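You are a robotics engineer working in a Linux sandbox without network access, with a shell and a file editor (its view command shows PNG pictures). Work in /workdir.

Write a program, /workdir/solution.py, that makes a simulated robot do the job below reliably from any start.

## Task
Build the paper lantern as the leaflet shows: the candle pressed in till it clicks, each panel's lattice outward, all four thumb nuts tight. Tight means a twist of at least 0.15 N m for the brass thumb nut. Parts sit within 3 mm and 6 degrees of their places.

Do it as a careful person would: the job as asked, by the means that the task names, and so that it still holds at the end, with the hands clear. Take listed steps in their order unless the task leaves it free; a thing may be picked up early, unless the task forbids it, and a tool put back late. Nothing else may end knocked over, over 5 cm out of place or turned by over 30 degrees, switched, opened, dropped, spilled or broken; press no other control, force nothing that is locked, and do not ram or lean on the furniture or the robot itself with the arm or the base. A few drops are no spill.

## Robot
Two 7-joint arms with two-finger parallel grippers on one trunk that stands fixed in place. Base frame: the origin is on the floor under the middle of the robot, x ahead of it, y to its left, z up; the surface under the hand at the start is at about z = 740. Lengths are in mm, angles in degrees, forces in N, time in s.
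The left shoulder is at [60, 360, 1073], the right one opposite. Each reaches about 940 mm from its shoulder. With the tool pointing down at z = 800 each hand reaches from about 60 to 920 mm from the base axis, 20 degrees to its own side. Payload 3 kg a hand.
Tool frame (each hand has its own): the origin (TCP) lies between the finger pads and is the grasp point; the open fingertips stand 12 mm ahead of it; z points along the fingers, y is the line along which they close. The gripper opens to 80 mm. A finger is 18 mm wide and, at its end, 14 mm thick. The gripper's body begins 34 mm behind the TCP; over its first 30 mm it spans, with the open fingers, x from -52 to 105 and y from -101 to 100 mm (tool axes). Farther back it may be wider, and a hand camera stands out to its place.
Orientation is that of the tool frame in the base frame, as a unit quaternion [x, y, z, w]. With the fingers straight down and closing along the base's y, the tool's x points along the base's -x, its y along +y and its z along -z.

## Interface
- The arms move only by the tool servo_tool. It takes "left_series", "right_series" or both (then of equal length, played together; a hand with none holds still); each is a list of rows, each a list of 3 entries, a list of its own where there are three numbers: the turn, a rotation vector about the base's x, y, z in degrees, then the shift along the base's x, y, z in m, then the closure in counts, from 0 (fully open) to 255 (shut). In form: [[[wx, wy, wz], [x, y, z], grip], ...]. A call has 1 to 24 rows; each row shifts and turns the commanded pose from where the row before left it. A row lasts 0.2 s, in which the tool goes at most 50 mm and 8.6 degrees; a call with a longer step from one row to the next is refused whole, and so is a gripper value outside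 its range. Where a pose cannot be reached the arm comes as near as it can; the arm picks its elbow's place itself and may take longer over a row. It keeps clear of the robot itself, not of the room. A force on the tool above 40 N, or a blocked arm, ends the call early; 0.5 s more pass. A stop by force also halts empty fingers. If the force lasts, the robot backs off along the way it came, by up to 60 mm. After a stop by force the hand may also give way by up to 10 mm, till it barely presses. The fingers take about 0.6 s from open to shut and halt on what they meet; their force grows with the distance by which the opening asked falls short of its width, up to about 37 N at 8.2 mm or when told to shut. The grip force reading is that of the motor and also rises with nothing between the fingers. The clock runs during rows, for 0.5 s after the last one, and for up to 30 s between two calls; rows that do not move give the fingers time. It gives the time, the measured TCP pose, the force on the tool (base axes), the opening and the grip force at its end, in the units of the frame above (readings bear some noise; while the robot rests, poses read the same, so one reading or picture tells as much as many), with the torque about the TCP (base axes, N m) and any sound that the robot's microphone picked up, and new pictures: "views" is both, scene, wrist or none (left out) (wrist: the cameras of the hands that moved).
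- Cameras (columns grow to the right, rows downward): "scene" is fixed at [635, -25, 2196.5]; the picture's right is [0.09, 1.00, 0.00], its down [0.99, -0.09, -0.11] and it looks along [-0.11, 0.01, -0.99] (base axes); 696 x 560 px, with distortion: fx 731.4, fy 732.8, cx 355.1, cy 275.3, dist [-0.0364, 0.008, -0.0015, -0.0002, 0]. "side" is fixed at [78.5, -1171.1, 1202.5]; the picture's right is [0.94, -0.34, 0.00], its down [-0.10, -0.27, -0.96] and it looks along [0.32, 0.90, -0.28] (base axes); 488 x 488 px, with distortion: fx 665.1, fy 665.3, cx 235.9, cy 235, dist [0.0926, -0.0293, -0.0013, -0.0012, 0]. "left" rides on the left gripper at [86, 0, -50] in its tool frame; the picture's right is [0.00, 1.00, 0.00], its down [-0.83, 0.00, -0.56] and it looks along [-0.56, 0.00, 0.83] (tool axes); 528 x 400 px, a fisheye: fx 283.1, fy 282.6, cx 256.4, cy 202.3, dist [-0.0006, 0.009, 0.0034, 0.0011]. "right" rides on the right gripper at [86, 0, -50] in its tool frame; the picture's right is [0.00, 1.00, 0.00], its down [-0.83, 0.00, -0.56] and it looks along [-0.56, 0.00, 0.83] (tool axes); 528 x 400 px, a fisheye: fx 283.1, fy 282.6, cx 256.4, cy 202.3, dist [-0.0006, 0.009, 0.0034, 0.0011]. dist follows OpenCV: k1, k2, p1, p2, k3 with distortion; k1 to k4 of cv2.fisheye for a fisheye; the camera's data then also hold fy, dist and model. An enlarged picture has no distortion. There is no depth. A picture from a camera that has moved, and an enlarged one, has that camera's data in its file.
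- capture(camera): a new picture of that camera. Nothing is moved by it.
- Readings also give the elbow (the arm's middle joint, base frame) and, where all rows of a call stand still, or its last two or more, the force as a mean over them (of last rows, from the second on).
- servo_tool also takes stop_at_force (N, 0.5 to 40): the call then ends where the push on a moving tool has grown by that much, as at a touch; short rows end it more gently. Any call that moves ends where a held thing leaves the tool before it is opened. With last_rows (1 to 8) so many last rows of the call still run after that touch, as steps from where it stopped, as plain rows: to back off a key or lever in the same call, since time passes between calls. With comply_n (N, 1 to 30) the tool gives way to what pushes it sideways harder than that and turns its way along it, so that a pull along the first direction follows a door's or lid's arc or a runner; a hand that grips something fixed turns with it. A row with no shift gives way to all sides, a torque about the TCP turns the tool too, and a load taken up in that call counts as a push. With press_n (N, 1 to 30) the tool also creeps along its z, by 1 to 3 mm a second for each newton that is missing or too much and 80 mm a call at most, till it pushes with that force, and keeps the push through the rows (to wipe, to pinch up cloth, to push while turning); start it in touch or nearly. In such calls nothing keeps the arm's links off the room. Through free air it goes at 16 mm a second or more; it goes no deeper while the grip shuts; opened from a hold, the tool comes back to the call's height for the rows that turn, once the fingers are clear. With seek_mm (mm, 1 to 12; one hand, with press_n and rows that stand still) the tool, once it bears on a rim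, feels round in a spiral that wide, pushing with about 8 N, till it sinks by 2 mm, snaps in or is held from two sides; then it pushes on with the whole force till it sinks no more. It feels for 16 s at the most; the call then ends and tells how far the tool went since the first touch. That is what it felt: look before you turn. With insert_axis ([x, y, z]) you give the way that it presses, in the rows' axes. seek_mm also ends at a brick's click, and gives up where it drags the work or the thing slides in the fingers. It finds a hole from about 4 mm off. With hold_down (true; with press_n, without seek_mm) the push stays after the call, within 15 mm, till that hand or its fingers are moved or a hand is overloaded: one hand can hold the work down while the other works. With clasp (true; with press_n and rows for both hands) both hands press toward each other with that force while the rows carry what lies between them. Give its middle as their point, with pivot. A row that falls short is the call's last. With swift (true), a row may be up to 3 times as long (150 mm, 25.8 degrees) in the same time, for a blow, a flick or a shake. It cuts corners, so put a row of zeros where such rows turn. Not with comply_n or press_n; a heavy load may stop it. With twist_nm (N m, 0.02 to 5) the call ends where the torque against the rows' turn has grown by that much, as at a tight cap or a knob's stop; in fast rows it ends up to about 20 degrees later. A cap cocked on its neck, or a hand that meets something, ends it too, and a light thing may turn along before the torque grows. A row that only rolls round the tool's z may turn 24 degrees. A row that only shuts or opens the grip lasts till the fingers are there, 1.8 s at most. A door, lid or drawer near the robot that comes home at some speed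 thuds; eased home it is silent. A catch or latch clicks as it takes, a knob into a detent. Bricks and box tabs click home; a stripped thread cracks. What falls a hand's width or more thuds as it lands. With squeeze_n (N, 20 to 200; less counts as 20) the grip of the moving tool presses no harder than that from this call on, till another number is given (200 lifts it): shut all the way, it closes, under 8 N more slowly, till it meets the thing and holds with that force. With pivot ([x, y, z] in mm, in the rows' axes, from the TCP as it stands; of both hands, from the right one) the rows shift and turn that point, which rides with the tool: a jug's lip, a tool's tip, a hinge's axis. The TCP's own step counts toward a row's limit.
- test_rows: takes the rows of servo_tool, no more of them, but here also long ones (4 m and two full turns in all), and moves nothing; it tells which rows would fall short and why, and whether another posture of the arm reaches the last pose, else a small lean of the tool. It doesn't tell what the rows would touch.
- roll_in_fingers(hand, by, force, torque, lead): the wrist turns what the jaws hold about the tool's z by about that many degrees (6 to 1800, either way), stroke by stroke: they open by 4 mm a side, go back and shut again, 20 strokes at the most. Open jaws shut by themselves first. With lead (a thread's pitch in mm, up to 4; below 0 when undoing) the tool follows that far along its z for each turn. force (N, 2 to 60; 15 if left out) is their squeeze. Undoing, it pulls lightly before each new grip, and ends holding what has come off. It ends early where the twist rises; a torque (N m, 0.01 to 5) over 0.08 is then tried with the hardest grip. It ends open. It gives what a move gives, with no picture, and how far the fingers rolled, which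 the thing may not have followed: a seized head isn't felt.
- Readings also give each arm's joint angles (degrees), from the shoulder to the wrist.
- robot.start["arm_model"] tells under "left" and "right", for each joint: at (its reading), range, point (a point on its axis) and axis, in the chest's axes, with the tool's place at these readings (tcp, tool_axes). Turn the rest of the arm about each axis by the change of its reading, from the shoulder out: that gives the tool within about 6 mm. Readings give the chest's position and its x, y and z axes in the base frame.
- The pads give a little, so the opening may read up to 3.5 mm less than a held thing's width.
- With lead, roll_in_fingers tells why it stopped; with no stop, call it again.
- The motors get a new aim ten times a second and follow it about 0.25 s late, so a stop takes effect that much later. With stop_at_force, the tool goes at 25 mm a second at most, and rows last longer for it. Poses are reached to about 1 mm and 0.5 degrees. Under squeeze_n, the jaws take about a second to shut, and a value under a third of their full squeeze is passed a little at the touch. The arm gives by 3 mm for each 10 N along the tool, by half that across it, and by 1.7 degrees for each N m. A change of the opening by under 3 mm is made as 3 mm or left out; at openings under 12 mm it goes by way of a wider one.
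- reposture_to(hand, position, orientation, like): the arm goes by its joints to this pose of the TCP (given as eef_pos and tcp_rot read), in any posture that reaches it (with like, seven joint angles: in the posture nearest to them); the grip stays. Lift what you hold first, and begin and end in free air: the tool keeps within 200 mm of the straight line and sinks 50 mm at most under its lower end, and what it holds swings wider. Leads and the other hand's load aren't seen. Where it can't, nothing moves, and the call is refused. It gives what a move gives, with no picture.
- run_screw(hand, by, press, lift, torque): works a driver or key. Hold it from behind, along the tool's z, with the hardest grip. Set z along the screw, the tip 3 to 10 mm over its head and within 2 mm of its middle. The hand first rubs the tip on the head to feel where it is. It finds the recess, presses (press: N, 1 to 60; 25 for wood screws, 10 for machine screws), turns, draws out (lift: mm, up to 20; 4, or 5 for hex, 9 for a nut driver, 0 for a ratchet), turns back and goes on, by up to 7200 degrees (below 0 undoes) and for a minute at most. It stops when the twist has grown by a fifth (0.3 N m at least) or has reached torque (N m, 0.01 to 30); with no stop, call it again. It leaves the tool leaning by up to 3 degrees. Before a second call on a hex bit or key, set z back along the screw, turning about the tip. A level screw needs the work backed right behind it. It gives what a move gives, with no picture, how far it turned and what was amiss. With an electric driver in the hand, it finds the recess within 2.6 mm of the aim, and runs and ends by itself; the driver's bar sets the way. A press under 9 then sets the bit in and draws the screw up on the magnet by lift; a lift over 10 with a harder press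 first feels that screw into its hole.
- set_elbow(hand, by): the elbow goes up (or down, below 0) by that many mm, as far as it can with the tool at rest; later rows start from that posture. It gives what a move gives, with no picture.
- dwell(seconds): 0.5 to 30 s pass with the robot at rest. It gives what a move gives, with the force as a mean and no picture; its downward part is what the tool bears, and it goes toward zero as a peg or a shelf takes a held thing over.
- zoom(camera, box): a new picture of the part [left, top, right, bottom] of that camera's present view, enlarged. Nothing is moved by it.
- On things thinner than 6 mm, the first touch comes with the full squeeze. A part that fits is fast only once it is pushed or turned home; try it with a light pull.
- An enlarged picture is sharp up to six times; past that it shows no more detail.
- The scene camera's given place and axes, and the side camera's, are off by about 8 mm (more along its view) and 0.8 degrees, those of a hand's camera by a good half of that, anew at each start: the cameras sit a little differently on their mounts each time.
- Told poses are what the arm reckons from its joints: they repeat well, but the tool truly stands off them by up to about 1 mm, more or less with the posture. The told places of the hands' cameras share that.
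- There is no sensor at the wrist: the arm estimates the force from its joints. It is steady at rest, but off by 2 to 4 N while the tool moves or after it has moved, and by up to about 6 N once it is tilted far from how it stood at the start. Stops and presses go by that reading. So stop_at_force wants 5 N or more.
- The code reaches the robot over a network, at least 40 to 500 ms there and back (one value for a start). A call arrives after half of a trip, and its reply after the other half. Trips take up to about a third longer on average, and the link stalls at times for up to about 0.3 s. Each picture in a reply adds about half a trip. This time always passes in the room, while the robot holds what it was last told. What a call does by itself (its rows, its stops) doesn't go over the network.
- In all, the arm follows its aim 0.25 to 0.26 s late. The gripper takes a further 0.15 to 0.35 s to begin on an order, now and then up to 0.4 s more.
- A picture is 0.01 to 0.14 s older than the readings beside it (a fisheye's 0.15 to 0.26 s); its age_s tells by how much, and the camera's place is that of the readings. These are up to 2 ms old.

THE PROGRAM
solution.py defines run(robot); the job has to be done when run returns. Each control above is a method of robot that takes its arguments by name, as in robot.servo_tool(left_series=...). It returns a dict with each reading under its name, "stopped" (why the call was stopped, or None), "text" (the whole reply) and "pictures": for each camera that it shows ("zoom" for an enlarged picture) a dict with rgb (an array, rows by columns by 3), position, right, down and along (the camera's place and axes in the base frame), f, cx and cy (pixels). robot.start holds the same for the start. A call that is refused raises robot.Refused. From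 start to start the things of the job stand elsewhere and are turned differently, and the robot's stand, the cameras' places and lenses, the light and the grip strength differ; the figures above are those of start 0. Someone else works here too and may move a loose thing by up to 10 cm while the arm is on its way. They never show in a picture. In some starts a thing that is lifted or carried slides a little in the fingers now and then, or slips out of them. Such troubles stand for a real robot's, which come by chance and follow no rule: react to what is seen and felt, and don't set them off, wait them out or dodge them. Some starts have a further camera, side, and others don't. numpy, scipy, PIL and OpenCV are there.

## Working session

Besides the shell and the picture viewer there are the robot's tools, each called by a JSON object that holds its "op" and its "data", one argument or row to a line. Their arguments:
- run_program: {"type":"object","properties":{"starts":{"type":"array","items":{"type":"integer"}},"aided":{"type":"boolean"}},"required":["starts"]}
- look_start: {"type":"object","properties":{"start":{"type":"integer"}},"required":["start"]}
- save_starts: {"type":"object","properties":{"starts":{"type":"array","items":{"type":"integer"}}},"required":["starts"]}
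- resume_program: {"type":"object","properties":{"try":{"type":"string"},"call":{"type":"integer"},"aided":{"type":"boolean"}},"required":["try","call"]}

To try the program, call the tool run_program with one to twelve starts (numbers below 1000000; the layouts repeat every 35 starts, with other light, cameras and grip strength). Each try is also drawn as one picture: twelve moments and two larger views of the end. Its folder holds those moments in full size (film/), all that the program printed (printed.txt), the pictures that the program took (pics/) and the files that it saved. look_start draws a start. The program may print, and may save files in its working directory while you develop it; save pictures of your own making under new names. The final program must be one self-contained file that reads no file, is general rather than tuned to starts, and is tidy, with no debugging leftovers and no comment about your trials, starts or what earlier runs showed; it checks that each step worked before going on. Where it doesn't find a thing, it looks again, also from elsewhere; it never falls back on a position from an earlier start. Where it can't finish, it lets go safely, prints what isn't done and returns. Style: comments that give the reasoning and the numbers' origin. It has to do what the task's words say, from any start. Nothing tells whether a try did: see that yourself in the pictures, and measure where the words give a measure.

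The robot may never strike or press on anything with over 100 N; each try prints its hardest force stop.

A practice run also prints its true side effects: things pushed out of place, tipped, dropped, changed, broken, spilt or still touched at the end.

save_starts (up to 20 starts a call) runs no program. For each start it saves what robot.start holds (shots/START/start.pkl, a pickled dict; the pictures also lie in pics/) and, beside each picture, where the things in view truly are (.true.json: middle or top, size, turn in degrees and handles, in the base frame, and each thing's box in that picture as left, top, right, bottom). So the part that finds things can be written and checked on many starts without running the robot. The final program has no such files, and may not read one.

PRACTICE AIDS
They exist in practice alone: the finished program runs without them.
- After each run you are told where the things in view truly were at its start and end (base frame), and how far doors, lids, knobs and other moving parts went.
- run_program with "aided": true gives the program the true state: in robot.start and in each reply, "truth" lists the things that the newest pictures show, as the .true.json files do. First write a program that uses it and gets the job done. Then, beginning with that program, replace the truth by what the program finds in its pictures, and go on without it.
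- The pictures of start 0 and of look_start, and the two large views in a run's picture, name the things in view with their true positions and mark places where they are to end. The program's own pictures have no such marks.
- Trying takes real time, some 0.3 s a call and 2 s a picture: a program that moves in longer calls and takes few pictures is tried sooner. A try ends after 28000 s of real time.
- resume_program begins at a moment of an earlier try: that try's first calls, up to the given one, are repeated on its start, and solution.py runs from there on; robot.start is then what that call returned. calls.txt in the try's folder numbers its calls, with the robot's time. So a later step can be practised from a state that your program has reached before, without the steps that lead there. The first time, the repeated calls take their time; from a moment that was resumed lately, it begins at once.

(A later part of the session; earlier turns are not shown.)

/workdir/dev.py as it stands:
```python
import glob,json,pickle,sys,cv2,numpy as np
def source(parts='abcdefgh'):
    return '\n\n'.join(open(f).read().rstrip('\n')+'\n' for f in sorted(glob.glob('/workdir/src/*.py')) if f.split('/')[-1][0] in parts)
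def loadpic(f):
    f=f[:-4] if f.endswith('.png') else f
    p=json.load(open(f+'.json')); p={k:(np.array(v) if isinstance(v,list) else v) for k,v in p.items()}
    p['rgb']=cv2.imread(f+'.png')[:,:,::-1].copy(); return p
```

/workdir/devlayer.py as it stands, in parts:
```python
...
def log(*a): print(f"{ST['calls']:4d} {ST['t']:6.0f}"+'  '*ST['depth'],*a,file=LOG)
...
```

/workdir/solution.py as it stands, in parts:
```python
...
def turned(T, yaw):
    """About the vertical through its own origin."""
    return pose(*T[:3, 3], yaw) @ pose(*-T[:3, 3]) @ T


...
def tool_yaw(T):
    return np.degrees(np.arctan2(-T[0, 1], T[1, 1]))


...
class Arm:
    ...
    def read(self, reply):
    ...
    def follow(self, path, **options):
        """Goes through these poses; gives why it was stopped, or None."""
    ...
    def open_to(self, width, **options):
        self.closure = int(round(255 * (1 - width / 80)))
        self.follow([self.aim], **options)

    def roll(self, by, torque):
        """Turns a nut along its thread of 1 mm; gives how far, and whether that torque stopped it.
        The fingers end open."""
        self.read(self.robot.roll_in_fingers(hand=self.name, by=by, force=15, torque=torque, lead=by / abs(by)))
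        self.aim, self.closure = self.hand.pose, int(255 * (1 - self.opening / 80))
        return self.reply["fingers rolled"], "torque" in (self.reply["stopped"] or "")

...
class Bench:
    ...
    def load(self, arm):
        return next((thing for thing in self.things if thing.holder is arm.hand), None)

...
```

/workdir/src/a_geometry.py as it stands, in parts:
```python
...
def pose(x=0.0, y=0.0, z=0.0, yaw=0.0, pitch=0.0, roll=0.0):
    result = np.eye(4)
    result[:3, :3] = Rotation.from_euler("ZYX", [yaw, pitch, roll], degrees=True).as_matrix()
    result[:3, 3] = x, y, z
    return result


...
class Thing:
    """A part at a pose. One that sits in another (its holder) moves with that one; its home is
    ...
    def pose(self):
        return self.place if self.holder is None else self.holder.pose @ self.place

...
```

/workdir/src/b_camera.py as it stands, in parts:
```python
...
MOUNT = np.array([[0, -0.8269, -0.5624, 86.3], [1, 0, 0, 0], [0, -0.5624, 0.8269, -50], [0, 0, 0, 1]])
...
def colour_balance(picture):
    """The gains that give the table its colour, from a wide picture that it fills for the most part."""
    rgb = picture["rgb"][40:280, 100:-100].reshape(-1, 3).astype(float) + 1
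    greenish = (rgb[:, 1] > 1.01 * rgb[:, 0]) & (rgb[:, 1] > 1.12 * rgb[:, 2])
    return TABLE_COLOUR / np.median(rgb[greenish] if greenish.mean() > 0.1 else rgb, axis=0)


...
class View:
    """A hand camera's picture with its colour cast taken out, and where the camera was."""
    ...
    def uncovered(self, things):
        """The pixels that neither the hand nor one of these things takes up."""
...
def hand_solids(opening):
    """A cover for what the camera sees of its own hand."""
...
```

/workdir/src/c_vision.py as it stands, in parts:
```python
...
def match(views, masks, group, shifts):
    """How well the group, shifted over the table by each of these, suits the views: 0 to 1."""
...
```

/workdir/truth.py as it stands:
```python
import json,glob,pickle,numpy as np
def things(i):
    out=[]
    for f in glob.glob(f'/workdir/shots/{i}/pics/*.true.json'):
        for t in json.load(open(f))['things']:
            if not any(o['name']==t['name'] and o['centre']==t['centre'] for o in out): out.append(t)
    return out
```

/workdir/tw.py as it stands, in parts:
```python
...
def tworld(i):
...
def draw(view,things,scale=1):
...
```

{"op": "run_program", "data": {
  "starts": [0,3]
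}}

```text
start 0: the program ran to its end; ended at 2023 s after 485 calls; force stops 0; side effects: none; picture: runs/025_start0/film.png
truly, at the start (base frame, mm): lantern base middle [503.0, -68.0, 760.0], turned 88.0 degrees; lantern post middle [644.0, -164.0, 835.0], turned 16.0 degrees; paper panel middle [642.0, 225.0, 812.0], turned -100.0 degrees; lantern post middle [660.0, -221.0, 835.0], turned -74.0 degrees; paper panel middle [686.0, 217.0, 812.0], turned -100.0 degrees; lantern post middle [718.0, -205.0, 835.0], turned 106.0 degrees; paper panel middle [721.0, 211.0, 812.0], turned -100.0 degrees; lantern post middle [701.0, -147.0, 835.0], turned -164.0 degrees; paper panel middle [764.0, 204.0, 812.0], turned -100.0 degrees; lantern top frame middle [440.0, 354.0, 747.0], turned -92.0 degrees; candle middle [461.0, -413.0, 758.0], turned -143.0 degrees; brass thumb nut middle [752.0, 6.0, 748.0], turned -92.0 degrees; brass thumb nut middle [545.0, -182.0, 748.0], turned -176.0 degrees; brass thumb nut middle [671.0, -336.0, 748.0], turned -168.0 degrees; brass thumb nut middle [697.0, -45.0, 748.0], turned 90.0 degrees; panel stand middle [703.0, 214.0, 753.0], turned -100.0 degrees
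truly, at the end (base frame, mm): lantern base middle [402.0, 14.0, 760.0], turned 59.0 degrees; lantern post middle [420.0, -69.0, 841.0], turned 56.0 degrees; paper panel middle [349.0, 44.0, 836.0], turned -120.0 degrees; lantern post middle [317.0, -7.0, 838.0], turned -35.0 degrees; paper panel middle [431.0, 65.0, 839.0], turned 150.0 degrees; lantern post middle [482.0, 34.0, 843.0], turned 145.0 degrees; paper panel middle [369.0, -38.0, 836.0], turned -31.0 degrees; lantern post middle [379.0, 96.0, 840.0], turned -125.0 degrees; paper panel middle [452.0, -18.0, 839.0], turned 60.0 degrees; lantern top frame middle [397.0, 14.0, 911.0], turned -121.0 degrees; candle middle [402.0, 14.0, 800.0], turned -106.0 degrees; brass thumb nut middle [315.0, -7.0, 923.0], turned 43.0 degrees; brass thumb nut middle [479.0, 34.0, 929.0], turned 143.0 degrees; brass thumb nut middle [376.0, 96.0, 925.0], turned -89.0 degrees; brass thumb nut middle [417.0, -69.0, 927.0], turned 46.0 degrees
Setback: the fingers closed to 58.2 mm, not on the base
Setback: the nut doesn't get tight
Setback: the nut doesn't get tight
Giving up: the nut has slipped from the fingers
Not fitted: 2 of 4 nut
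real 2888s cpu 91s sim 2023s calls 485

start 3: the program ran to its end; ended at 127 s after 48 calls; force stops 0; side effects: none; picture: runs/025_start3/film.png
truly, at the start (base frame, mm): lantern base middle [717.0, -70.0, 760.0], turned -6.0 degrees; lantern post middle [677.0, -214.0, 835.0], turned -19.0 degrees; paper panel middle [643.0, 137.0, 812.0], turned -90.0 degrees; lantern post middle [658.0, -270.0, 835.0], turned -109.0 degrees; paper panel middle [687.0, 137.0, 812.0], turned -90.0 degrees; lantern post middle [714.0, -290.0, 835.0], turned 71.0 degrees; paper panel middle [723.0, 138.0, 812.0], turned -90.0 degrees; lantern post middle [734.0, -234.0, 835.0], turned 161.0 degrees; paper panel middle [767.0, 138.0, 812.0], turned -90.0 degrees; lantern top frame middle [567.0, 322.0, 747.0], turned 172.0 degrees; candle middle [738.0, -418.0, 758.0], turned 5.0 degrees; brass thumb nut middle [921.0, -241.0, 748.0], turned 136.0 degrees; brass thumb nut middle [462.0, -82.0, 748.0], turned -16.0 degrees; brass thumb nut middle [804.0, -245.0, 748.0], turned -56.0 degrees; brass thumb nut middle [581.0, -190.0, 748.0], turned 74.0 degrees; panel stand middle [705.0, 137.0, 753.0], turned -90.0 degrees
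truly, at the end (base frame, mm): lantern base middle [717.0, -70.0, 760.0], turned -6.0 degrees; lantern post middle [677.0, -214.0, 835.0], turned -19.0 degrees; paper panel middle [643.0, 137.0, 812.0], turned -90.0 degrees; lantern post middle [658.0, -270.0, 835.0], turned -109.0 degrees; paper panel middle [687.0, 137.0, 812.0], turned -90.0 degrees; lantern post middle [714.0, -290.0, 835.0], turned 71.0 degrees; paper panel middle [723.0, 138.0, 812.0], turned -90.0 degrees; lantern post middle [734.0, -234.0, 835.0], turned 161.0 degrees; paper panel middle [767.0, 138.0, 812.0], turned -90.0 degrees; lantern top frame middle [567.0, 322.0, 747.0], turned 172.0 degrees; candle middle [738.0, -418.0, 758.0], turned 5.0 degrees; brass thumb nut middle [921.0, -241.0, 748.0], turned 136.0 degrees; brass thumb nut middle [462.0, -82.0, 748.0], turned -16.0 degrees; brass thumb nut middle [804.0, -245.0, 748.0], turned -56.0 degrees; brass thumb nut middle [581.0, -190.0, 748.0], turned 74.0 degrees
Setback: the left arm was stopped on its way: stopped in row 5 (left hand): the held thing left the tool; the commanded pose is now the measured one
Giving up: the base has slipped from the fingers
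Not fitted: 1 of 1 candle, 4 of 4 post, 4 of 4 panel, 1 of 1 frame, 4 of 4 nut
real 97s cpu 26s sim 127s calls 48
```

```bash
cd /workdir; grep -n "> \|!!\|STOP\|roll\|sink_to" runs/025_start0/log.txt | grep -v "> grasp\|> put\|> release\|=> True\|plan  \|confirm\|_turn\|line_up\|  put =>" | cut -d: -f2- | cut -c1-150 | sed -n '1,200p' | awk 'NR<8 || /fit_|!!|STOP/ || /roll/ || /lower/' | cut -c1-170 | tail -90
```

```text
   0      0 > survey 
  10     19   > calibrate  left
  24     60   > calibrate  right
  36     81   > find_anywhere  candle(-27.5 0.0 758.0|0.0 90.0 0.0)
  46    111 > place_base 
  46    111   choose_work_spot   => (475.0 -10.0 740.0|-41.7 0.0 0.0)
  54    133     !! grasp the fingers closed to 58.2 mm, not on the base
  72    161     > lower  left base(576.8 -17.3 764.1|-3.0 0.0 0.0) seat(475.0 -10.0 740.0|-41.7 0.0 0.0) 0 0
 104    222 > fit_candle 
 117    247     > lower  right candle(437.6 -430.0 782.6|11.1 89.5 -27.2) seat(474.1 -11.4 772.5|64.0 0.0 0.0) 0 0
 130    273     STOP stopped in row 4 (right hand): the force on the tool changed by as much as was asked; the commanded pose now lies on the row's li
 131    275 > fit_post 
 140    289     > lower  right post(642.5 -165.5 791.9|16.4 0.4 -0.4) seat(478.7 -97.4 770.4|49.1 0.0 0.0) 0 0
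 150    302 > fit_post 
 161    317     > lower  right post(700.2 -148.0 791.9|-163.1 -0.0 0.3) seat(465.2 72.9 769.7|-130.6 0.0 0.0) 0 0
 169    330 > fit_post 
 180    346     > lower  right post(715.6 -206.0 792.3|106.2 0.4 1.4) seat(560.1 -6.1 769.3|138.9 0.0 0.0) 0 0
 190    360 > fit_post 
 205    380     > lower  right post(659.2 -220.5 792.5|-73.1 0.1 -0.1) seat(389.1 -18.5 769.8|-41.0 0.0 0.0) 0 0
 217    398 > fit_panel 
 229    423     > lower  left panel(642.4 225.6 772.3|-99.5 -0.0 2.0) seat(429.7 29.2 770.2|-131.2 0.0 0.0) 0 0
 244    447 > fit_panel 
 252    461     > lower  left panel(722.3 211.3 772.2|-99.4 -0.1 2.0) seat(434.2 -55.9 769.3|-41.0 0.0 0.0) 0 0
 266    485 > fit_panel 
 275    501     > lower  left panel(683.6 218.4 773.3|-99.2 0.0 -2.0) seat(511.9 35.1 769.8|139.0 0.0 0.0) 0 0
 296    533 > fit_panel 
 305    549     > lower  left panel(761.3 205.7 772.6|-99.1 -0.1 -2.3) seat(517.9 -49.5 771.0|48.9 0.0 0.0) 0 0
 327    585 > fit_frame 
 336    601     > lower  left frame(439.8 355.3 764.0|-1.8 -0.4 0.0) seat(473.4 -10.5 900.2|-41.1 0.0 0.0) 0 0
 348    621 > fit_nut 
 358    640     > lower  left nut(751.6 7.0 764.5|12.9 0.3 0.7) seat(388.3 -16.7 913.7|-41.3 0.0 0.0) 0 0
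 368    705     roll None 720.0 6 [390.0, -16.6, 935.3] F [-0.1, -0.1, 1.3] T [0.03, -0.22, -0.05] None
 370    759     roll None 720.0 6 [389.8, -17.5, 928.6] F [-0.1, 0.2, 0.1] T [-0.13, -0.18, 0.07] None
 371    811     roll None 720.0 6 [390.2, -18.4, 927.6] F [-0.8, -0.2, 0.0] T [0.05, -0.22, -0.01] None
 372    846     roll the twist at the wrist rose to the torque asked for 165.0 5 [389.2, -15.2, 927.6] F [0.4, -0.5, 1.6] T [0.11, -0.07, -0.07] None
 373    875     roll the twist at the wrist rose to the torque asked for 201.0 4 [389.2, -14.7, 927.9] F [0.1, -0.1, 0.5] T [0.11, -0.2, 0.16] None
 374    942     roll None 678.0 7 [389.9, -15.0, 927.3] F [-0.1, -0.3, 0.2] T [0.01, -0.07, 0.1] None
 375   1010     roll None 720.0 5 [389.1, -14.5, 927.1] F [-0.7, -0.8, 0.6] T [0.11, -0.24, 0.02] None
 375   1010     !! tighten the nut doesn't get tight
 377   1013 > fit_nut 
 388   1039     > lower  right nut(669.8 -336.9 764.6|-6.6 0.3 0.5) seat(467.9 73.0 912.9|78.8 0.0 0.0) 0 0
 398   1105     roll None 720.0 6 [470.9, 73.4, 934.6] F [-1.6, 1.7, 0.5] T [-0.14, -0.15, -0.08] None
 400   1158     roll None 720.0 6 [471.0, 73.3, 930.3] F [-0.1, 1.0, 0.5] T [-0.29, 0.14, 0.0] None
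 401   1211     roll None 720.0 6 [470.9, 73.7, 929.7] F [-1.5, 2.8, 1.4] T [-0.22, -0.2, 0.03] None
 402   1278     roll the twist at the wrist rose to the torque asked for 478.0 8 [471.5, 73.7, 931.3] F [1.5, 2.3, 1.0] T [-0.11, 0.2, 0.14] None
 403   1315     roll the twist at the wrist rose to the torque asked for 264.0 5 [470.0, 73.6, 931.4] F [-1.9, 1.2, 0.7] T [-0.15, -0.07, 0.0] None
 404   1337     roll the grip shut on nothing 106.0 2 [462.0, 68.7, 929.9] F [0.3, -0.3, 0.2] T [-0.14, 0.15, 0.02] None
 405   1339     roll the jaws are shut, and hold nothing 0.0 0 [462.0, 68.5, 929.9] F [0.4, 0.0, 0.3] T [-0.11, 0.17, 0.05] None
 405   1339     !! tighten the nut doesn't get tight
 407   1342 > fit_nut 
 416   1362     > lower  right nut(697.0 -45.9 760.7|-3.2 -0.0 0.3) seat(479.6 -95.7 913.1|-41.7 0.0 0.0) 0 0
 421   1370     lower => False
 421   1370     > lower  right nut(473.1 -12.0 1101.0|-64.7 0.2 0.4) seat(474.8 -92.6 913.7|-45.3 0.0 0.0) 0 0
 431   1434     roll None 720.0 6 [473.8, -92.0, 937.7] F [-1.3, 2.1, 0.5] T [-0.17, -0.16, 0.14] None
 433   1488     roll None 720.0 6 [473.7, -93.0, 930.8] F [-0.6, 1.6, 0.2] T [-0.14, -0.07, 0.04] None
 434   1541     roll None 720.0 6 [473.9, -94.3, 930.0] F [-0.7, 1.5, -1.0] T [-0.13, -0.05, 0.01] None
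 435   1603     roll the twist at the wrist rose to the torque asked for 435.0 8 [473.5, -92.2, 931.5] F [-1.2, 1.7, 0.6] T [-0.27, -0.12, 0.07] None
 436   1616     roll the twist at the wrist rose to the torque asked for 1.0 2 [473.6, -92.2, 931.6] F [-1.5, 2.3, 0.6] T [-0.2, -0.14, 0.15] None
 439   1619 > fit_nut 
 450   1639     > lower  right nut(544.9 -182.3 764.9|-10.4 0.4 -0.2) seat(557.2 -8.2 914.0|-45.6 0.0 0.0) 0 0
 460   1704     roll None 720.0 6 [559.4, -10.4, 933.8] F [-2.0, 0.2, -0.8] T [-0.08, -0.19, 0.21] None
 462   1756     roll None 720.0 6 [559.4, -10.9, 929.0] F [-1.2, -1.8, 0.9] T [0.23, -0.18, -0.08] None
 463   1808     roll None 720.0 6 [560.1, -11.3, 929.1] F [-0.5, 0.7, 1.7] T [-0.29, -0.09, 0.04] None
 464   1867     roll the twist at the wrist rose to the torque asked for 461.0 7 [559.5, -10.8, 929.4] F [-1.1, 0.4, -0.7] T [-0.2, -0.15, 0.04] None
 465   1934     roll the twist at the wrist rose to the torque asked for 394.0 8 [560.3, -11.6, 929.4] F [-0.9, -1.0, 1.1] T [0.0, 0.04, 0.02] None
 466   1973     roll the twist at the wrist rose to the torque asked for 206.0 5 [560.1, -12.3, 930.2] F [2.3, -0.4, 0.0] T [-0.03, 0.23, 0.18] None
 467   1988     roll the twist at the wrist rose to the torque asked for 30.0 2 [560.2, -12.3, 930.4] F [-0.3, 0.3, 0.1] T [-0.12, -0.08, 0.14] None
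 470   1990 > fit_nut 
 481   2015     > lower  left nut(388.5 -3.9 925.6|-47.0 0.2 -0.1) seat(390.0 -4.3 913.6|-46.9 0.0 0.0) 0 0
 484   2019         STOP stopped in row 4 (left hand): the held thing left the tool; the commanded pose is now the measured one heard None
 484   2019         !! find_again the left arm was stopped on its way: stopped in row 4 (left hand): the held thing left the tool; the commanded pose 
 484   2019     !! put the nut has slipped from the fingers
```

View /workdir/runs/025_start0/film.png

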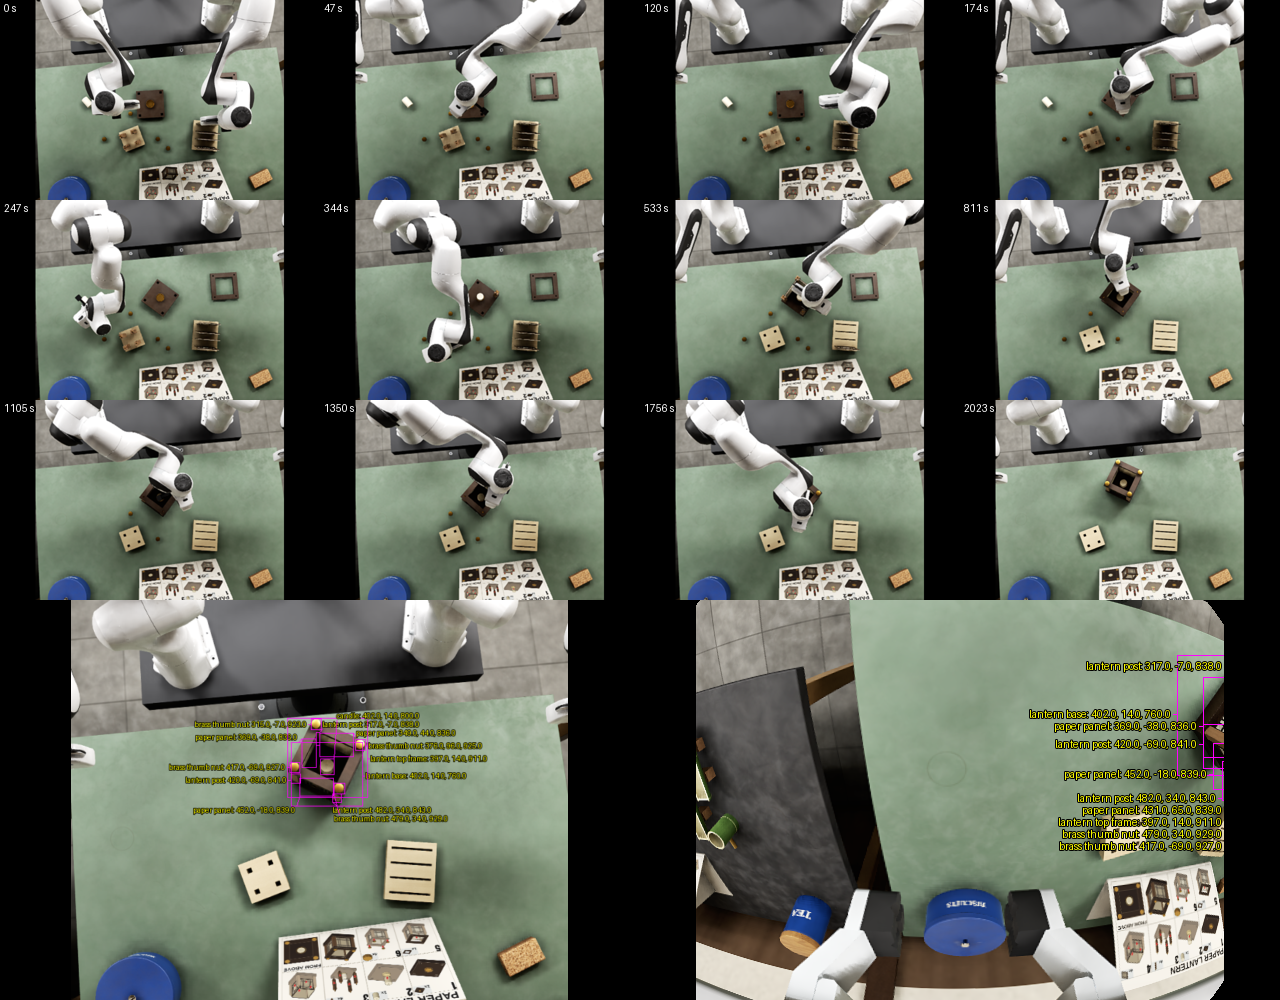

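```bash
cd /workdir; sed -n '1,32p' runs/025_start0/log.txt | cut -c1-170; echo; grep -v "search\|end " runs/025_start3/log.txt | tail -22 | cut -c1-190; ls runs/025_start0/*.jpg
```

```text
   0      0 > survey 
  10     19   search post stand(678.2 -185.2 740.0|15.0 0.0 0.0) 0.72
  10     19   search panel stand(698.1 213.0 740.0|-100.0 0.0 0.0) 0.57
  10     19   search base(500.9 -68.8 740.0|-1.7 0.0 0.0) 0.79
  10     19   > calibrate  left
  22     51     fit 6 base:0.98 fingertips:0.57 | base(1.8 1.6 0.0|-0.2 0.0 0.0) camera(0.5 -1.8 -0.0|0.0 0.2 -0.3) 
  24     60   > calibrate  right
  36     81     fit 6 base:0.88 fingertips:0.52 | base(-0.0 -0.7 0.0|-0.3 0.0 0.0) camera(-1.0 1.6 6.5|0.1 0.2 0.1) 
  36     81   fit 4 post stand:0.98 post:0.92 post:0.87 post:0.87 post:0.90 | post stand(1.8 0.0 0.5|1.0 0.0 0.0) post(2.6 -0.7 0.5|0.9 -0.2 -0.2) post(2.8 0.8 0.5|2.4 -0
  36     81   fit 4 panel stand:0.98 panel:0.56 panel:0.65 panel:0.67 panel:0.74 | panel stand(-2.2 4.0 0.2|0.4 0.0 0.0) panel(-1.2 4.1 0.2|0.8 0.0 1.3) panel(-1.7 4.1 0.
  36     81   search frame(439.8 353.5 740.0|-1.7 0.0 0.0) 0.70
  36     81   fit 4 frame:0.80 | frame(-1.1 0.1 0.4|-0.1 0.0 0.0) 
  36     81   search candle(850.3 80.4 758.0|-98.3 90.0 0.0) 0.62
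  36     81   fit 4 candle:0.54 | candle(0.0 0.8 -0.8|0.0 0.0 -10.0) f36_0
  36     81   > find_anywhere  candle(-27.5 0.0 758.0|0.0 90.0 0.0)
  46    111     search candle(436.6 -429.9 758.0|35.0 90.0 0.0) 0.73
  46    111     fit 4 candle:0.94 | candle(-0.5 -0.3 1.4|0.0 0.0 -2.4) 
  46    111   search nut(696.4 -45.0 740.0|0.0 0.0 0.0) 0.76
  46    111   fit 4 nut:1.00 | nut(-0.3 -0.2 -0.0|-5.2 0.0 0.0) 
  46    111   search nut(752.6 5.5 740.0|0.0 0.0 0.0) 0.75
  46    111   fit 4 nut:1.00 | nut(-1.3 0.4 -0.2|8.7 0.0 0.0) 
  46    111   search nut(670.5 -337.0 740.0|0.0 0.0 0.0) 0.74
  46    111   fit 4 nut:1.00 | nut(-0.6 0.6 -0.0|-7.1 0.0 0.0) 
  46    111   search nut(544.5 -182.6 740.0|0.0 0.0 0.0) 0.72
  46    111   fit 4 nut:0.99 | nut(-0.4 0.5 0.2|-8.5 0.0 0.0) 
  46    111 > place_base 
  46    111   choose_work_spot   => (475.0 -10.0 740.0|-41.7 0.0 0.0)
  47    111   plan     => left base(502.6 -67.9 740.0|-2.1 0.0 0.0) grip(0.0 0.0 45.0|150.0 0.0 180.0)c0.0 seat(475.0 -10.0 740.0|-41.7 0.0 0.0)
  50    124   fit 1 base:0.98 | base(-0.5 0.5 0.1|0.2 0.0 0.0) 
  50    124   > grasp  left base(502.2 -67.4 740.1|-1.9 0.0 0.0) grip(0.0 0.0 45.0|150.0 0.0 180.0)c0.0
  51    128     steer 1 miss [-0.42  0.3   0.39] lag [-1.21 -1.59  0.99] q7 42.3 12 stretch 531
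  53    132     shut 0.0 25.7

  10     20   > calibrate  left
  22     52     fit 6 base:0.99 fingertips:0.54 | base(-4.8 2.6 0.0|-0.9 0.0 0.0) camera(1.4 -5.9 -4.0|0.4 0.2 -0.2) 
  24     60   > calibrate  right
  36     81     fit 6 base:0.98 fingertips:0.51 | base(0.1 0.7 0.0|-0.1 0.0 0.0) camera(-0.4 -2.6 -1.3|-0.2 0.2 -0.2) 
  36     81   fit 4 post stand:0.85 post:0.89 post:0.83 post:0.79 post:0.82 | post stand(-4.4 0.6 1.5|0.7 0.0 0.0) post(-4.0 0.3 1.5|3.2 -0.4 -0.1) post(-3.9 1.0 1.5|1.5 -0.5 -0.1) post(-4.7
  36     81   fit 4 panel stand:0.86 panel:0.59 panel:0.54 panel:0.50 panel:0.60 | panel stand(-2.0 -3.1 0.4|0.4 0.0 0.0) panel(-1.8 -3.5 0.4|0.8 0.0 1.9) panel(-0.5 -3.1 0.4|0.8 0.0 -0.5) p
  36     81   fit 4 frame:0.80 | frame(-2.0 -1.2 0.2|0.8 0.0 0.0) 
  36     81   fit 4 candle:0.97 | candle(-0.7 1.9 1.2|0.0 0.0 -3.8) 
  36     81   fit 4 nut:0.97 | nut(-0.0 1.1 0.6|-6.1 0.0 0.0) 
  36     81   fit 4 nut:0.99 | nut(0.7 0.5 1.1|-3.7 0.0 0.0) 
  36     81   fit 4 nut:0.99 | nut(-0.9 -0.5 0.4|-6.9 0.0 0.0) 
  36     81 > place_base 
  36     81   choose_work_spot   => (445.0 50.0 740.0|-38.8 0.0 0.0)
  39    102   plan     => left base(717.3 -70.1 740.0|-6.0 0.0 0.0) grip(0.0 0.0 45.0|150.0 0.0 180.0)c0.0 seat(445.0 50.0 740.0|-38.8 0.0 0.0)
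  42    109   fit 1 base:0.97 | base(-0.3 -0.3 0.8|0.1 0.0 0.0) 
  42    109   > grasp  left base(716.9 -70.4 740.8|-5.8 0.0 0.0) grip(0.0 0.0 45.0|150.0 0.0 180.0)c0.0
  43    113     steer 1 miss [0.28 0.59 0.8 ] lag [-0.99  0.24 -0.17] q7 10.1 -3 stretch 699
  45    116     shut 43.8 38.4
  46    118     STOP stopped in row 5 (left hand): the held thing left the tool; the commanded pose is now the measured one heard None
  46    118     !! grasp the left arm was stopped on its way: stopped in row 5 (left hand): the held thing left the tool; the commanded pose is now the measured one
  48    127 mount (-0.4 -2.6 -1.3|-0.2 0.2 -0.2)
  48    127 mount (1.4 -5.9 -4.0|0.4 0.2 -0.2)
runs/025_start0/f36_0.jpg
runs/025_start0/f481_2.jpg
runs/025_start0/f59_1.jpg
```

```bash
cd /workdir; grep "gauge_load\|touch\|sink_to" runs/025_start0/log.txt | grep -v "=> -\?0\.\|=> -\?1\." | cut -c1-150 | awk '{$2="";print}' | head -60; grep "camera(" runs/025_start0/log.txt | cut -c1-200
```

```text
72  gauge_load left base(576.8 -17.3 764.1|-3.0 0.0 0.0) => True
75  touch stopped in row 7 ( F [-0.5, 0.2, -4.7] T [-0.02, -0.16, 0.02] o 42.4
75  sink_to left (475.1 -9.4 780.4|93.2 0.1 -179.9) 6 => 4.64
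117  gauge_load right candle(437.6 -430.0 782.6|11.1 89.5 -27.2) => True
122  touch stopped in row 6 ( F [-3.7, 1.3, 1.6] T [-0.25, -0.19, -0.2] o 35.7
122  sink_to right (474.8 -11.7 801.5|-117.5 43.6 178.6) 6 => 7.28
129  touch stopped in row 4 ( F [-2.0, 2.0, 1.4] T [-0.25, -0.09, 0.1] o 9.4
129  sink_to right (473.8 -12.2 823.9|-140.0 0.0 -180.0) 12 => 15.69
130  sink_to right (473.8 -12.2 823.9|-140.0 0.0 -180.0) 20 => 15.19
140  gauge_load right post(642.5 -165.5 791.9|16.4 0.4 -0.4) => True
147  touch stopped in row 6 ( F [0.1, 2.2, 3.9] T [-0.29, -0.07, 0.09] o 20.0
147  sink_to right (478.5 -95.9 885.5|-131.0 0.3 179.9) 6 => 5.90
161  gauge_load right post(700.2 -148.0 791.9|-163.1 -0.0 0.3) => True
166  touch stopped in row 6 ( F [-2.1, 2.4, 1.1] T [-0.3, -0.2, 0.12] o 20.0
166  sink_to right (469.6 73.0 887.5|-41.4 0.2 179.7) 6 => 3.92
180  gauge_load right post(715.6 -206.0 792.3|106.2 0.4 1.4) => True
185  touch stopped in row 6 ( F [-2.7, 0.8, 1.8] T [-0.07, -0.29, 0.04] o 20.0
185  sink_to right (557.7 -8.2 886.9|-131.4 0.2 179.8) 6 => 5.38
205  gauge_load right post(659.2 -220.5 792.5|-73.1 0.1 -0.1) => True
214  touch stopped in row 6 ( F [-1.1, 2.0, 1.7] T [-0.48, -0.3, 0.01] o 20.0
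214  sink_to right (389.9 -16.6 886.9|-131.4 -0.1 179.9) 6 => 5.20
232  gauge_load left panel(550.4 148.5 953.5|-131.1 0.1 -0.1) => True
241  touch stopped in row 4 ( F [0.6, 0.5, 2.3] T [-0.12, 0.0, 0.1] o 4.5
241  sink_to left (429.7 29.9 887.6|48.0 0.2 180.0) 6 => 4.27
255  gauge_load left panel(614.7 125.0 954.3|-40.9 0.2 -0.2) => True
263  touch stopped in row 4 ( F [-0.7, 0.4, 1.3] T [0.0, -0.08, -0.06] o 4.5
263  sink_to left (434.2 -55.4 887.5|138.9 0.2 179.9) 6 => 4.22
278  gauge_load left panel(570.7 96.8 954.9|139.6 -0.2 0.0) => True
293  touch stopped in row 4 ( F [-1.3, -1.4, 1.9] T [0.25, -0.26, 0.0] o 4.5
293  sink_to left (513.6 34.5 888.2|138.0 0.3 180.0) 6 => 4.14
309  gauge_load left panel(697.3 132.2 955.7|49.2 -0.3 -0.1) => True
324  touch stopped in row 4 ( F [0.3, -0.2, 1.7] T [0.11, -0.23, 0.0] o 4.5
324  sink_to left (538.1 -28.0 887.7|48.5 0.5 -179.9) 6 => 4.70
336  gauge_load left frame(439.8 355.3 764.0|-1.8 -0.4 0.0) => True
345  touch stopped in row 7 ( F [1.5, -0.3, 1.3] T [-0.08, 0.07, -0.03] o 25.4
345  sink_to left (514.3 36.3 911.5|138.5 -0.0 179.5) 6 => 4.14
358  gauge_load left nut(751.6 7.0 764.5|12.9 0.3 0.7) => True
367  touch stopped in row 3 ( F [-0.2, -1.1, 1.1] T [0.2, -0.1, 0.03] o 22.7
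367  sink_to left (389.3 -16.1 923.7|108.8 0.0 -180.0) 6 => 13.30
388  gauge_load right nut(669.8 -336.9 764.6|-6.6 0.3 0.5) => True
397  touch stopped in row 3 ( F [-0.8, 2.9, 3.2] T [-0.22, -0.13, 0.07] o 22.7
397  sink_to right (470.6 73.9 923.5|-71.7 0.0 180.0) 6 => 11.78
416  gauge_load right nut(697.0 -45.9 760.7|-3.2 -0.0 0.3) => True
430  touch stopped in row 4 ( F [-0.1, 1.2, 1.3] T [-0.2, -0.08, 0.03] o 22.7
430  sink_to right (474.5 -90.7 929.3|-120.5 0.0 -180.0) 6 => 10.09
450  gauge_load right nut(544.9 -182.3 764.9|-10.4 0.4 -0.2) => True
459  touch stopped in row 3 ( F [-0.2, 1.4, 0.6] T [-0.09, -0.1, 0.1] o 22.7
459  sink_to right (560.0 -7.0 922.4|-105.6 0.0 180.0) 6 => 12.06
481  gauge_load left nut(388.5 -3.9 925.6|-47.0 0.2 -0.1) => True
  22     51     fit 6 base:0.98 fingertips:0.57 | base(1.8 1.6 0.0|-0.2 0.0 0.0) camera(0.5 -1.8 -0.0|0.0 0.2 -0.3) 
  36     81     fit 6 base:0.88 fingertips:0.52 | base(-0.0 -0.7 0.0|-0.3 0.0 0.0) camera(-1.0 1.6 6.5|0.1 0.2 0.1) 
  90    192     fit 6 base:0.97 fingertips:0.56 | base(0.1 -0.2 0.0|0.1 0.0 0.0) camera(-0.2 0.0 -0.0|-0.0 0.1 -0.0) 
 104    222     fit 6 base:0.94 fingertips:0.50 | base(0.7 -1.0 0.0|0.5 0.0 0.0) camera(-0.9 0.9 -0.6|-0.7 0.4 0.2) 
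```

```bash
cd /workdir
sed -n '366,373p' runs/025_start0/calls.txt; python3 - <<'E'
import json,glob
t=json.load(open(glob.glob('shots/0/pics/*scene.true.json')[0]))
print(type(t), [k for k in t] if isinstance(t,dict) else len(t))
L=t['things'] if isinstance(t,dict) else t
print([x for x in L if 'nut' in x['name']][0])
E
cat > e11.py <<'E'
def run(robot):
    np.set_printoptions(precision=2,suppress=True)
    a=Arm(robot,'left'); a.closure=int(255*(1-a.opening/80))
    def tr():
        r=robot.capture(camera='left'); T=r['truth']
        if isinstance(T,dict): T=sum(T.values(),[])
        n=[t for t in T if 'nut' in t['name'] and t['centre'][2]>850]; b=[t for t in T if 'frame' in t['name']]; p=[t for t in T if 'post' in t['name'] and np.hypot(t['centre'][0]-389,t['centre'][1]+17)<20]
        return [(t['centre'][2],t['yaw']) for t in n[:1]],[t['yaw'] for t in b[:1]+p[:1]]
    def step(d):
        a.follow([turned(a.aim,d)]*3); return a.torque[2]
    print('start',a.opening,tr(),a.reply['left_joint angles'][6])
    print('free',[step(d) for d in (-3,-3,-3,3,3,3)])
    print(a.roll(720,.25),a.reply['text'][:300].replace('\n',' '),tr(),a.reply['left_joint angles'][6])
    print('free',[step(d) for d in (3,3,3,-3,-3,-3)])
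    a.open_to(0,squeeze_n=200); print(a.opening,a.torque,tr())
    for k in range(14):
        t=step(-1.5 if k<6 else -4); print(k,round(tool_yaw(a.hand.pose),1),t,a.reply.get('heard'),tr())
    a.open_to(36); print(a.torque,tr())
E
python3 -c "
from dev import source
open('solution.py','w').write(source('abcd')+'\n\n'+open('e11.py').read())"
```

```text
366 653.4 s servo_tool
367 654.8 s servo_tool
368 705.2 s roll_in_fingers
369 706.4 s servo_tool
370 758.7 s roll_in_fingers
371 810.7 s roll_in_fingers
372 846.3 s roll_in_fingers
373 875.1 s roll_in_fingers
<class 'dict'> ['time_s', 'things']
{'name': 'brass thumb nut', 'centre': [752.0, 6.0, 748.0], 'size': [24.0, 24.0, 17.0], 'yaw': -92.0, 'tilt': 0, 'foot_top_z': [740.0, 757.0], 'box': [365, 408, 378, 422]}
```

{"op": "resume_program", "data": {
  "try": "025_start0",
  "call": 371,
  "aided": true
}}

```text
start 0: the program ran to its end; ended at 884 s after 47 calls; force stops 0; side effects: none; picture: runs/026_start0/film.png
truly, at the start (base frame, mm): lantern base middle [503.0, -68.0, 760.0], turned 88.0 degrees; lantern post middle [644.0, -164.0, 835.0], turned 16.0 degrees; paper panel middle [642.0, 225.0, 812.0], turned -100.0 degrees; lantern post middle [660.0, -221.0, 835.0], turned -74.0 degrees; paper panel middle [686.0, 217.0, 812.0], turned -100.0 degrees; lantern post middle [718.0, -205.0, 835.0], turned 106.0 degrees; paper panel middle [721.0, 211.0, 812.0], turned -100.0 degrees; lantern post middle [701.0, -147.0, 835.0], turned -164.0 degrees; paper panel middle [764.0, 204.0, 812.0], turned -100.0 degrees; lantern top frame middle [440.0, 354.0, 747.0], turned -92.0 degrees; candle middle [461.0, -413.0, 758.0], turned -143.0 degrees; brass thumb nut middle [752.0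, 6.0, 748.0], turned -92.0 degrees; brass thumb nut middle [545.0, -182.0, 748.0], turned -176.0 degrees; brass thumb nut middle [671.0, -336.0, 748.0], turned -168.0 degrees; brass thumb nut middle [697.0, -45.0, 748.0], turned 90.0 degrees; panel stand middle [703.0, 214.0, 753.0], turned -100.0 degrees
truly, at the end (base frame, mm): lantern base middle [475.0, -11.0, 760.0], turned 48.0 degrees; lantern post middle [479.0, -96.0, 837.0], turned 48.0 degrees; paper panel middle [430.0, 29.0, 834.0], turned -131.0 degrees; lantern post middle [390.0, -16.0, 837.0], turned -46.0 degrees; paper panel middle [515.0, 34.0, 834.0], turned 139.0 degrees; lantern post middle [560.0, -6.0, 837.0], turned 139.0 degrees; paper panel middle [434.0, -56.0, 834.0], turned -41.0 degrees; lantern post middle [470.0, 74.0, 837.0], turned -131.0 degrees; paper panel middle [520.0, -51.0, 834.0], turned 48.0 degrees; lantern top frame middle [474.0, -10.0, 907.0], turned -132.0 degrees; candle middle [475.0, -11.0, 800.0], turned -116.0 degrees; brass thumb nut middle [390.0, -16.0, 922.0], turned 28.0 degrees; brass thumb nut middle [545.0, -182.0, 748.0], turned -176.0 degrees; brass thumb nut middle [671.0, -336.0, 748.0], turned -168.0 degrees; brass thumb nut middle [697.0, -45.0, 748.0], turned 90.0 degrees; post stand middle [680.0, -184.0, 754.0], turned -74.0 degrees
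start 36.0 ([(923.0, -147.0)], [-132.0, -46.0]) -51.1
free [np.float64(-0.04), np.float64(0.1), np.float64(-0.06), np.float64(0.15), np.float64(0.13), np.float64(0.11)]
(192.0, True) time_s: 846.6 left_eef_pos: [389.1, -16.9, 928.2] left_tcp_rot: [0.773, 0.634, 0.012, -0.008] left_ft_force: [0.1, 0.2, 1.2] left_mean force: [0.08, 0.16, 1.3] left_ft_torque: [0.03, -0.04, 0.03] left_opening: 36.3 left_finger_force: 0.0 left_joint angles: [-52.8, -23.9, 102.0, 134.3, 31.5, 46.0, -7 ([(922.0, 40.0)], [-131.0, -45.0]) -74.5
free [np.float64(0.0), np.float64(0.04), np.float64(0.05), np.float64(0.14), np.float64(0.04), np.float64(-0.04)]
22.9 [-0.03 -0.09 -0.06] ([(922.0, 40.0)], [-131.0, -45.0])
0 -102.5 0.13 None ([(922.0, 39.0)], [-132.0, -46.0])
1 -103.8 0.31 None ([(923.0, 37.0)], [-133.0, -47.0])
2 -105.3 0.23 None ([(923.0, 36.0)], [-134.0, -48.0])
3 -106.8 0.29 None ([(923.0, 34.0)], [-134.0, -48.0])
4 -108.0 0.26 None ([(923.0, 33.0)], [-134.0, -48.0])
5 -109.6 0.41 None ([(923.0, 32.0)], [-134.0, -48.0])
6 -113.8 0.28 None ([(923.0, 31.0)], [-134.0, -48.0])
7 -117.7 0.26 None ([(923.0, 31.0)], [-133.0, -47.0])
8 -121.9 0.21 None ([(923.0, 31.0)], [-133.0, -47.0])
9 -126.1 0.13 None ([(923.0, 32.0)], [-133.0, -47.0])
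10 -130.1 0.01 None ([(923.0, 32.0)], [-133.0, -47.0])
11 -133.7 0.28 None ([(923.0, 31.0)], [-133.0, -47.0])
12 -137.7 0.36 None ([(923.0, 29.0)], [-134.0, -48.0])
13 -141.7 0.39 None ([(923.0, 26.0)], [-134.0, -48.0])
[ 0.1  -0.07 -0.01] ([(922.0, 28.0)], [-132.0, -46.0])
```

```bash
cd /workdir
sed -n '/^ 407 /,/^ 430 /p' runs/025_start0/log.txt | cut -c1-220 | grep -v "steer\|plan"; cat > t_srch.py <<'E'
from tw import *
import sys
def overview(run):
    fs=sorted(f for f in glob.glob(f'runs/{run}/pics/*.png') if ('right' in f or 'left' in f) and '000_' not in f)[:4]
    mounts={}
    L=open(f'runs/{run}/log.txt').read().split('\n'); import re
    M=[list(map(float,re.findall(r'-?[\d.]+',l.split('mount')[1]))) for l in L if ' mount (' in l]
    V=[];bal={}
    for f in fs:
        n='right' if 'right' in f else 'left'; p=loadpic(f); bal.setdefault(n,colour_balance(p)); m=M[n=='left']
        V.append(View(p,Thing('camera',MOUNT@pose(*m),solids=[]),bal[n],hand_solids(80)))
    return V
if __name__=='__main__':
    V=overview('025_start0'); W=tworld(0); c=[t for t in W if t.kind=='candle'][0]; O=[t for t in W if t.kind not in('candle','nut')]
    print(match(V,[v.uncovered(O) for v in V],[c],np.zeros((1,3))))
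    cv2.imwrite('view/m.png',np.vstack([np.hstack([draw(v,W) for v in V[:2]]),np.hstack([draw(v,W) for v in V[2:]])]))
E
python3 t_srch.py
```

```text
 407   1342 > fit_nut 
 411   1354   fit 1 nut:1.00 | nut(0.7 0.2 0.3|2.0 0.0 0.0) 
 411   1354   > grasp  right nut(696.8 -45.1 740.3|-3.2 0.0 0.0) grip(0.0 0.0 15.0|-75.0 0.0 180.0)c0.0
 414   1360     shut 22.7 37.6
 416   1362     fit 1 nut:1.00 | nut(0.1 -0.8 0.4|0.0 0.0 0.0) 
 416   1362     gauge_load  right nut(697.0 -45.9 760.7|-3.2 -0.0 0.3) => True
 416   1362   > put  right nut(697.0 -45.9 760.7|-3.2 -0.0 0.3) seat(479.6 -95.7 913.1|-41.7 0.0 0.0)
 416   1362     > lower  right nut(697.0 -45.9 760.7|-3.2 -0.0 0.3) seat(479.6 -95.7 913.1|-41.7 0.0 0.0) 0 0
 418   1366       fit 1 nut:0.96 base:0.97 post:1.00 post:0.23 frame:0.31 | base(-1.3 1.7 0.3|-2.7 0.0 0.0) post(-1.1 4.0 0.3|-3.8 -0.0 0.4) nut(0.1 -0.0 -0.0|-0.0 0.0 0.0) 
 418   1366       line_up  right nut(479.5 -95.6 926.5|-41.6 0.1 -0.0) seat(479.6 -95.7 913.1|-41.7 0.0 0.0) => True False
 419   1368       > find_again  right base(474.8 -11.0 739.1|-41.7 0.0 0.0)
 421   1370         search base(474.2 -8.5 739.1|-45.1 0.0 0.0) 0.57
 421   1370         fit 1 base:0.85 post:0.45 post:0.53 panel:1.00 frame:0.96 candle:0.69 nut:0.70 nut:0.79 | base(0.2 1.2 -0.3|-0.2 0.0 0.0) 
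 421   1370     lower => False
 421   1370     > lower  right nut(473.1 -12.0 1101.0|-64.7 0.2 0.4) seat(474.8 -92.6 913.7|-45.3 0.0 0.0) 0 0
 423   1374       fit 1 nut:1.00 base:0.90 post:1.00 post:1.00 frame:0.79 | base(-0.9 -0.3 1.2|-0.3 0.0 0.0) post(-0.5 0.9 1.2|-0.5 -0.0 -0.1) nut(0.1 -0.1 0.0|-0.0 0.0 0.0) 
 423   1374       line_up  right nut(474.2 -93.1 927.1|-45.3 0.0 0.1) seat(473.6 -92.2 915.2|-45.5 0.0 0.0) => True True
 430   1384       touch stopped in row 4 (  F [-0.1, 1.2, 1.3] T [-0.2, -0.08, 0.03] o 22.7
[0.74079708]
```

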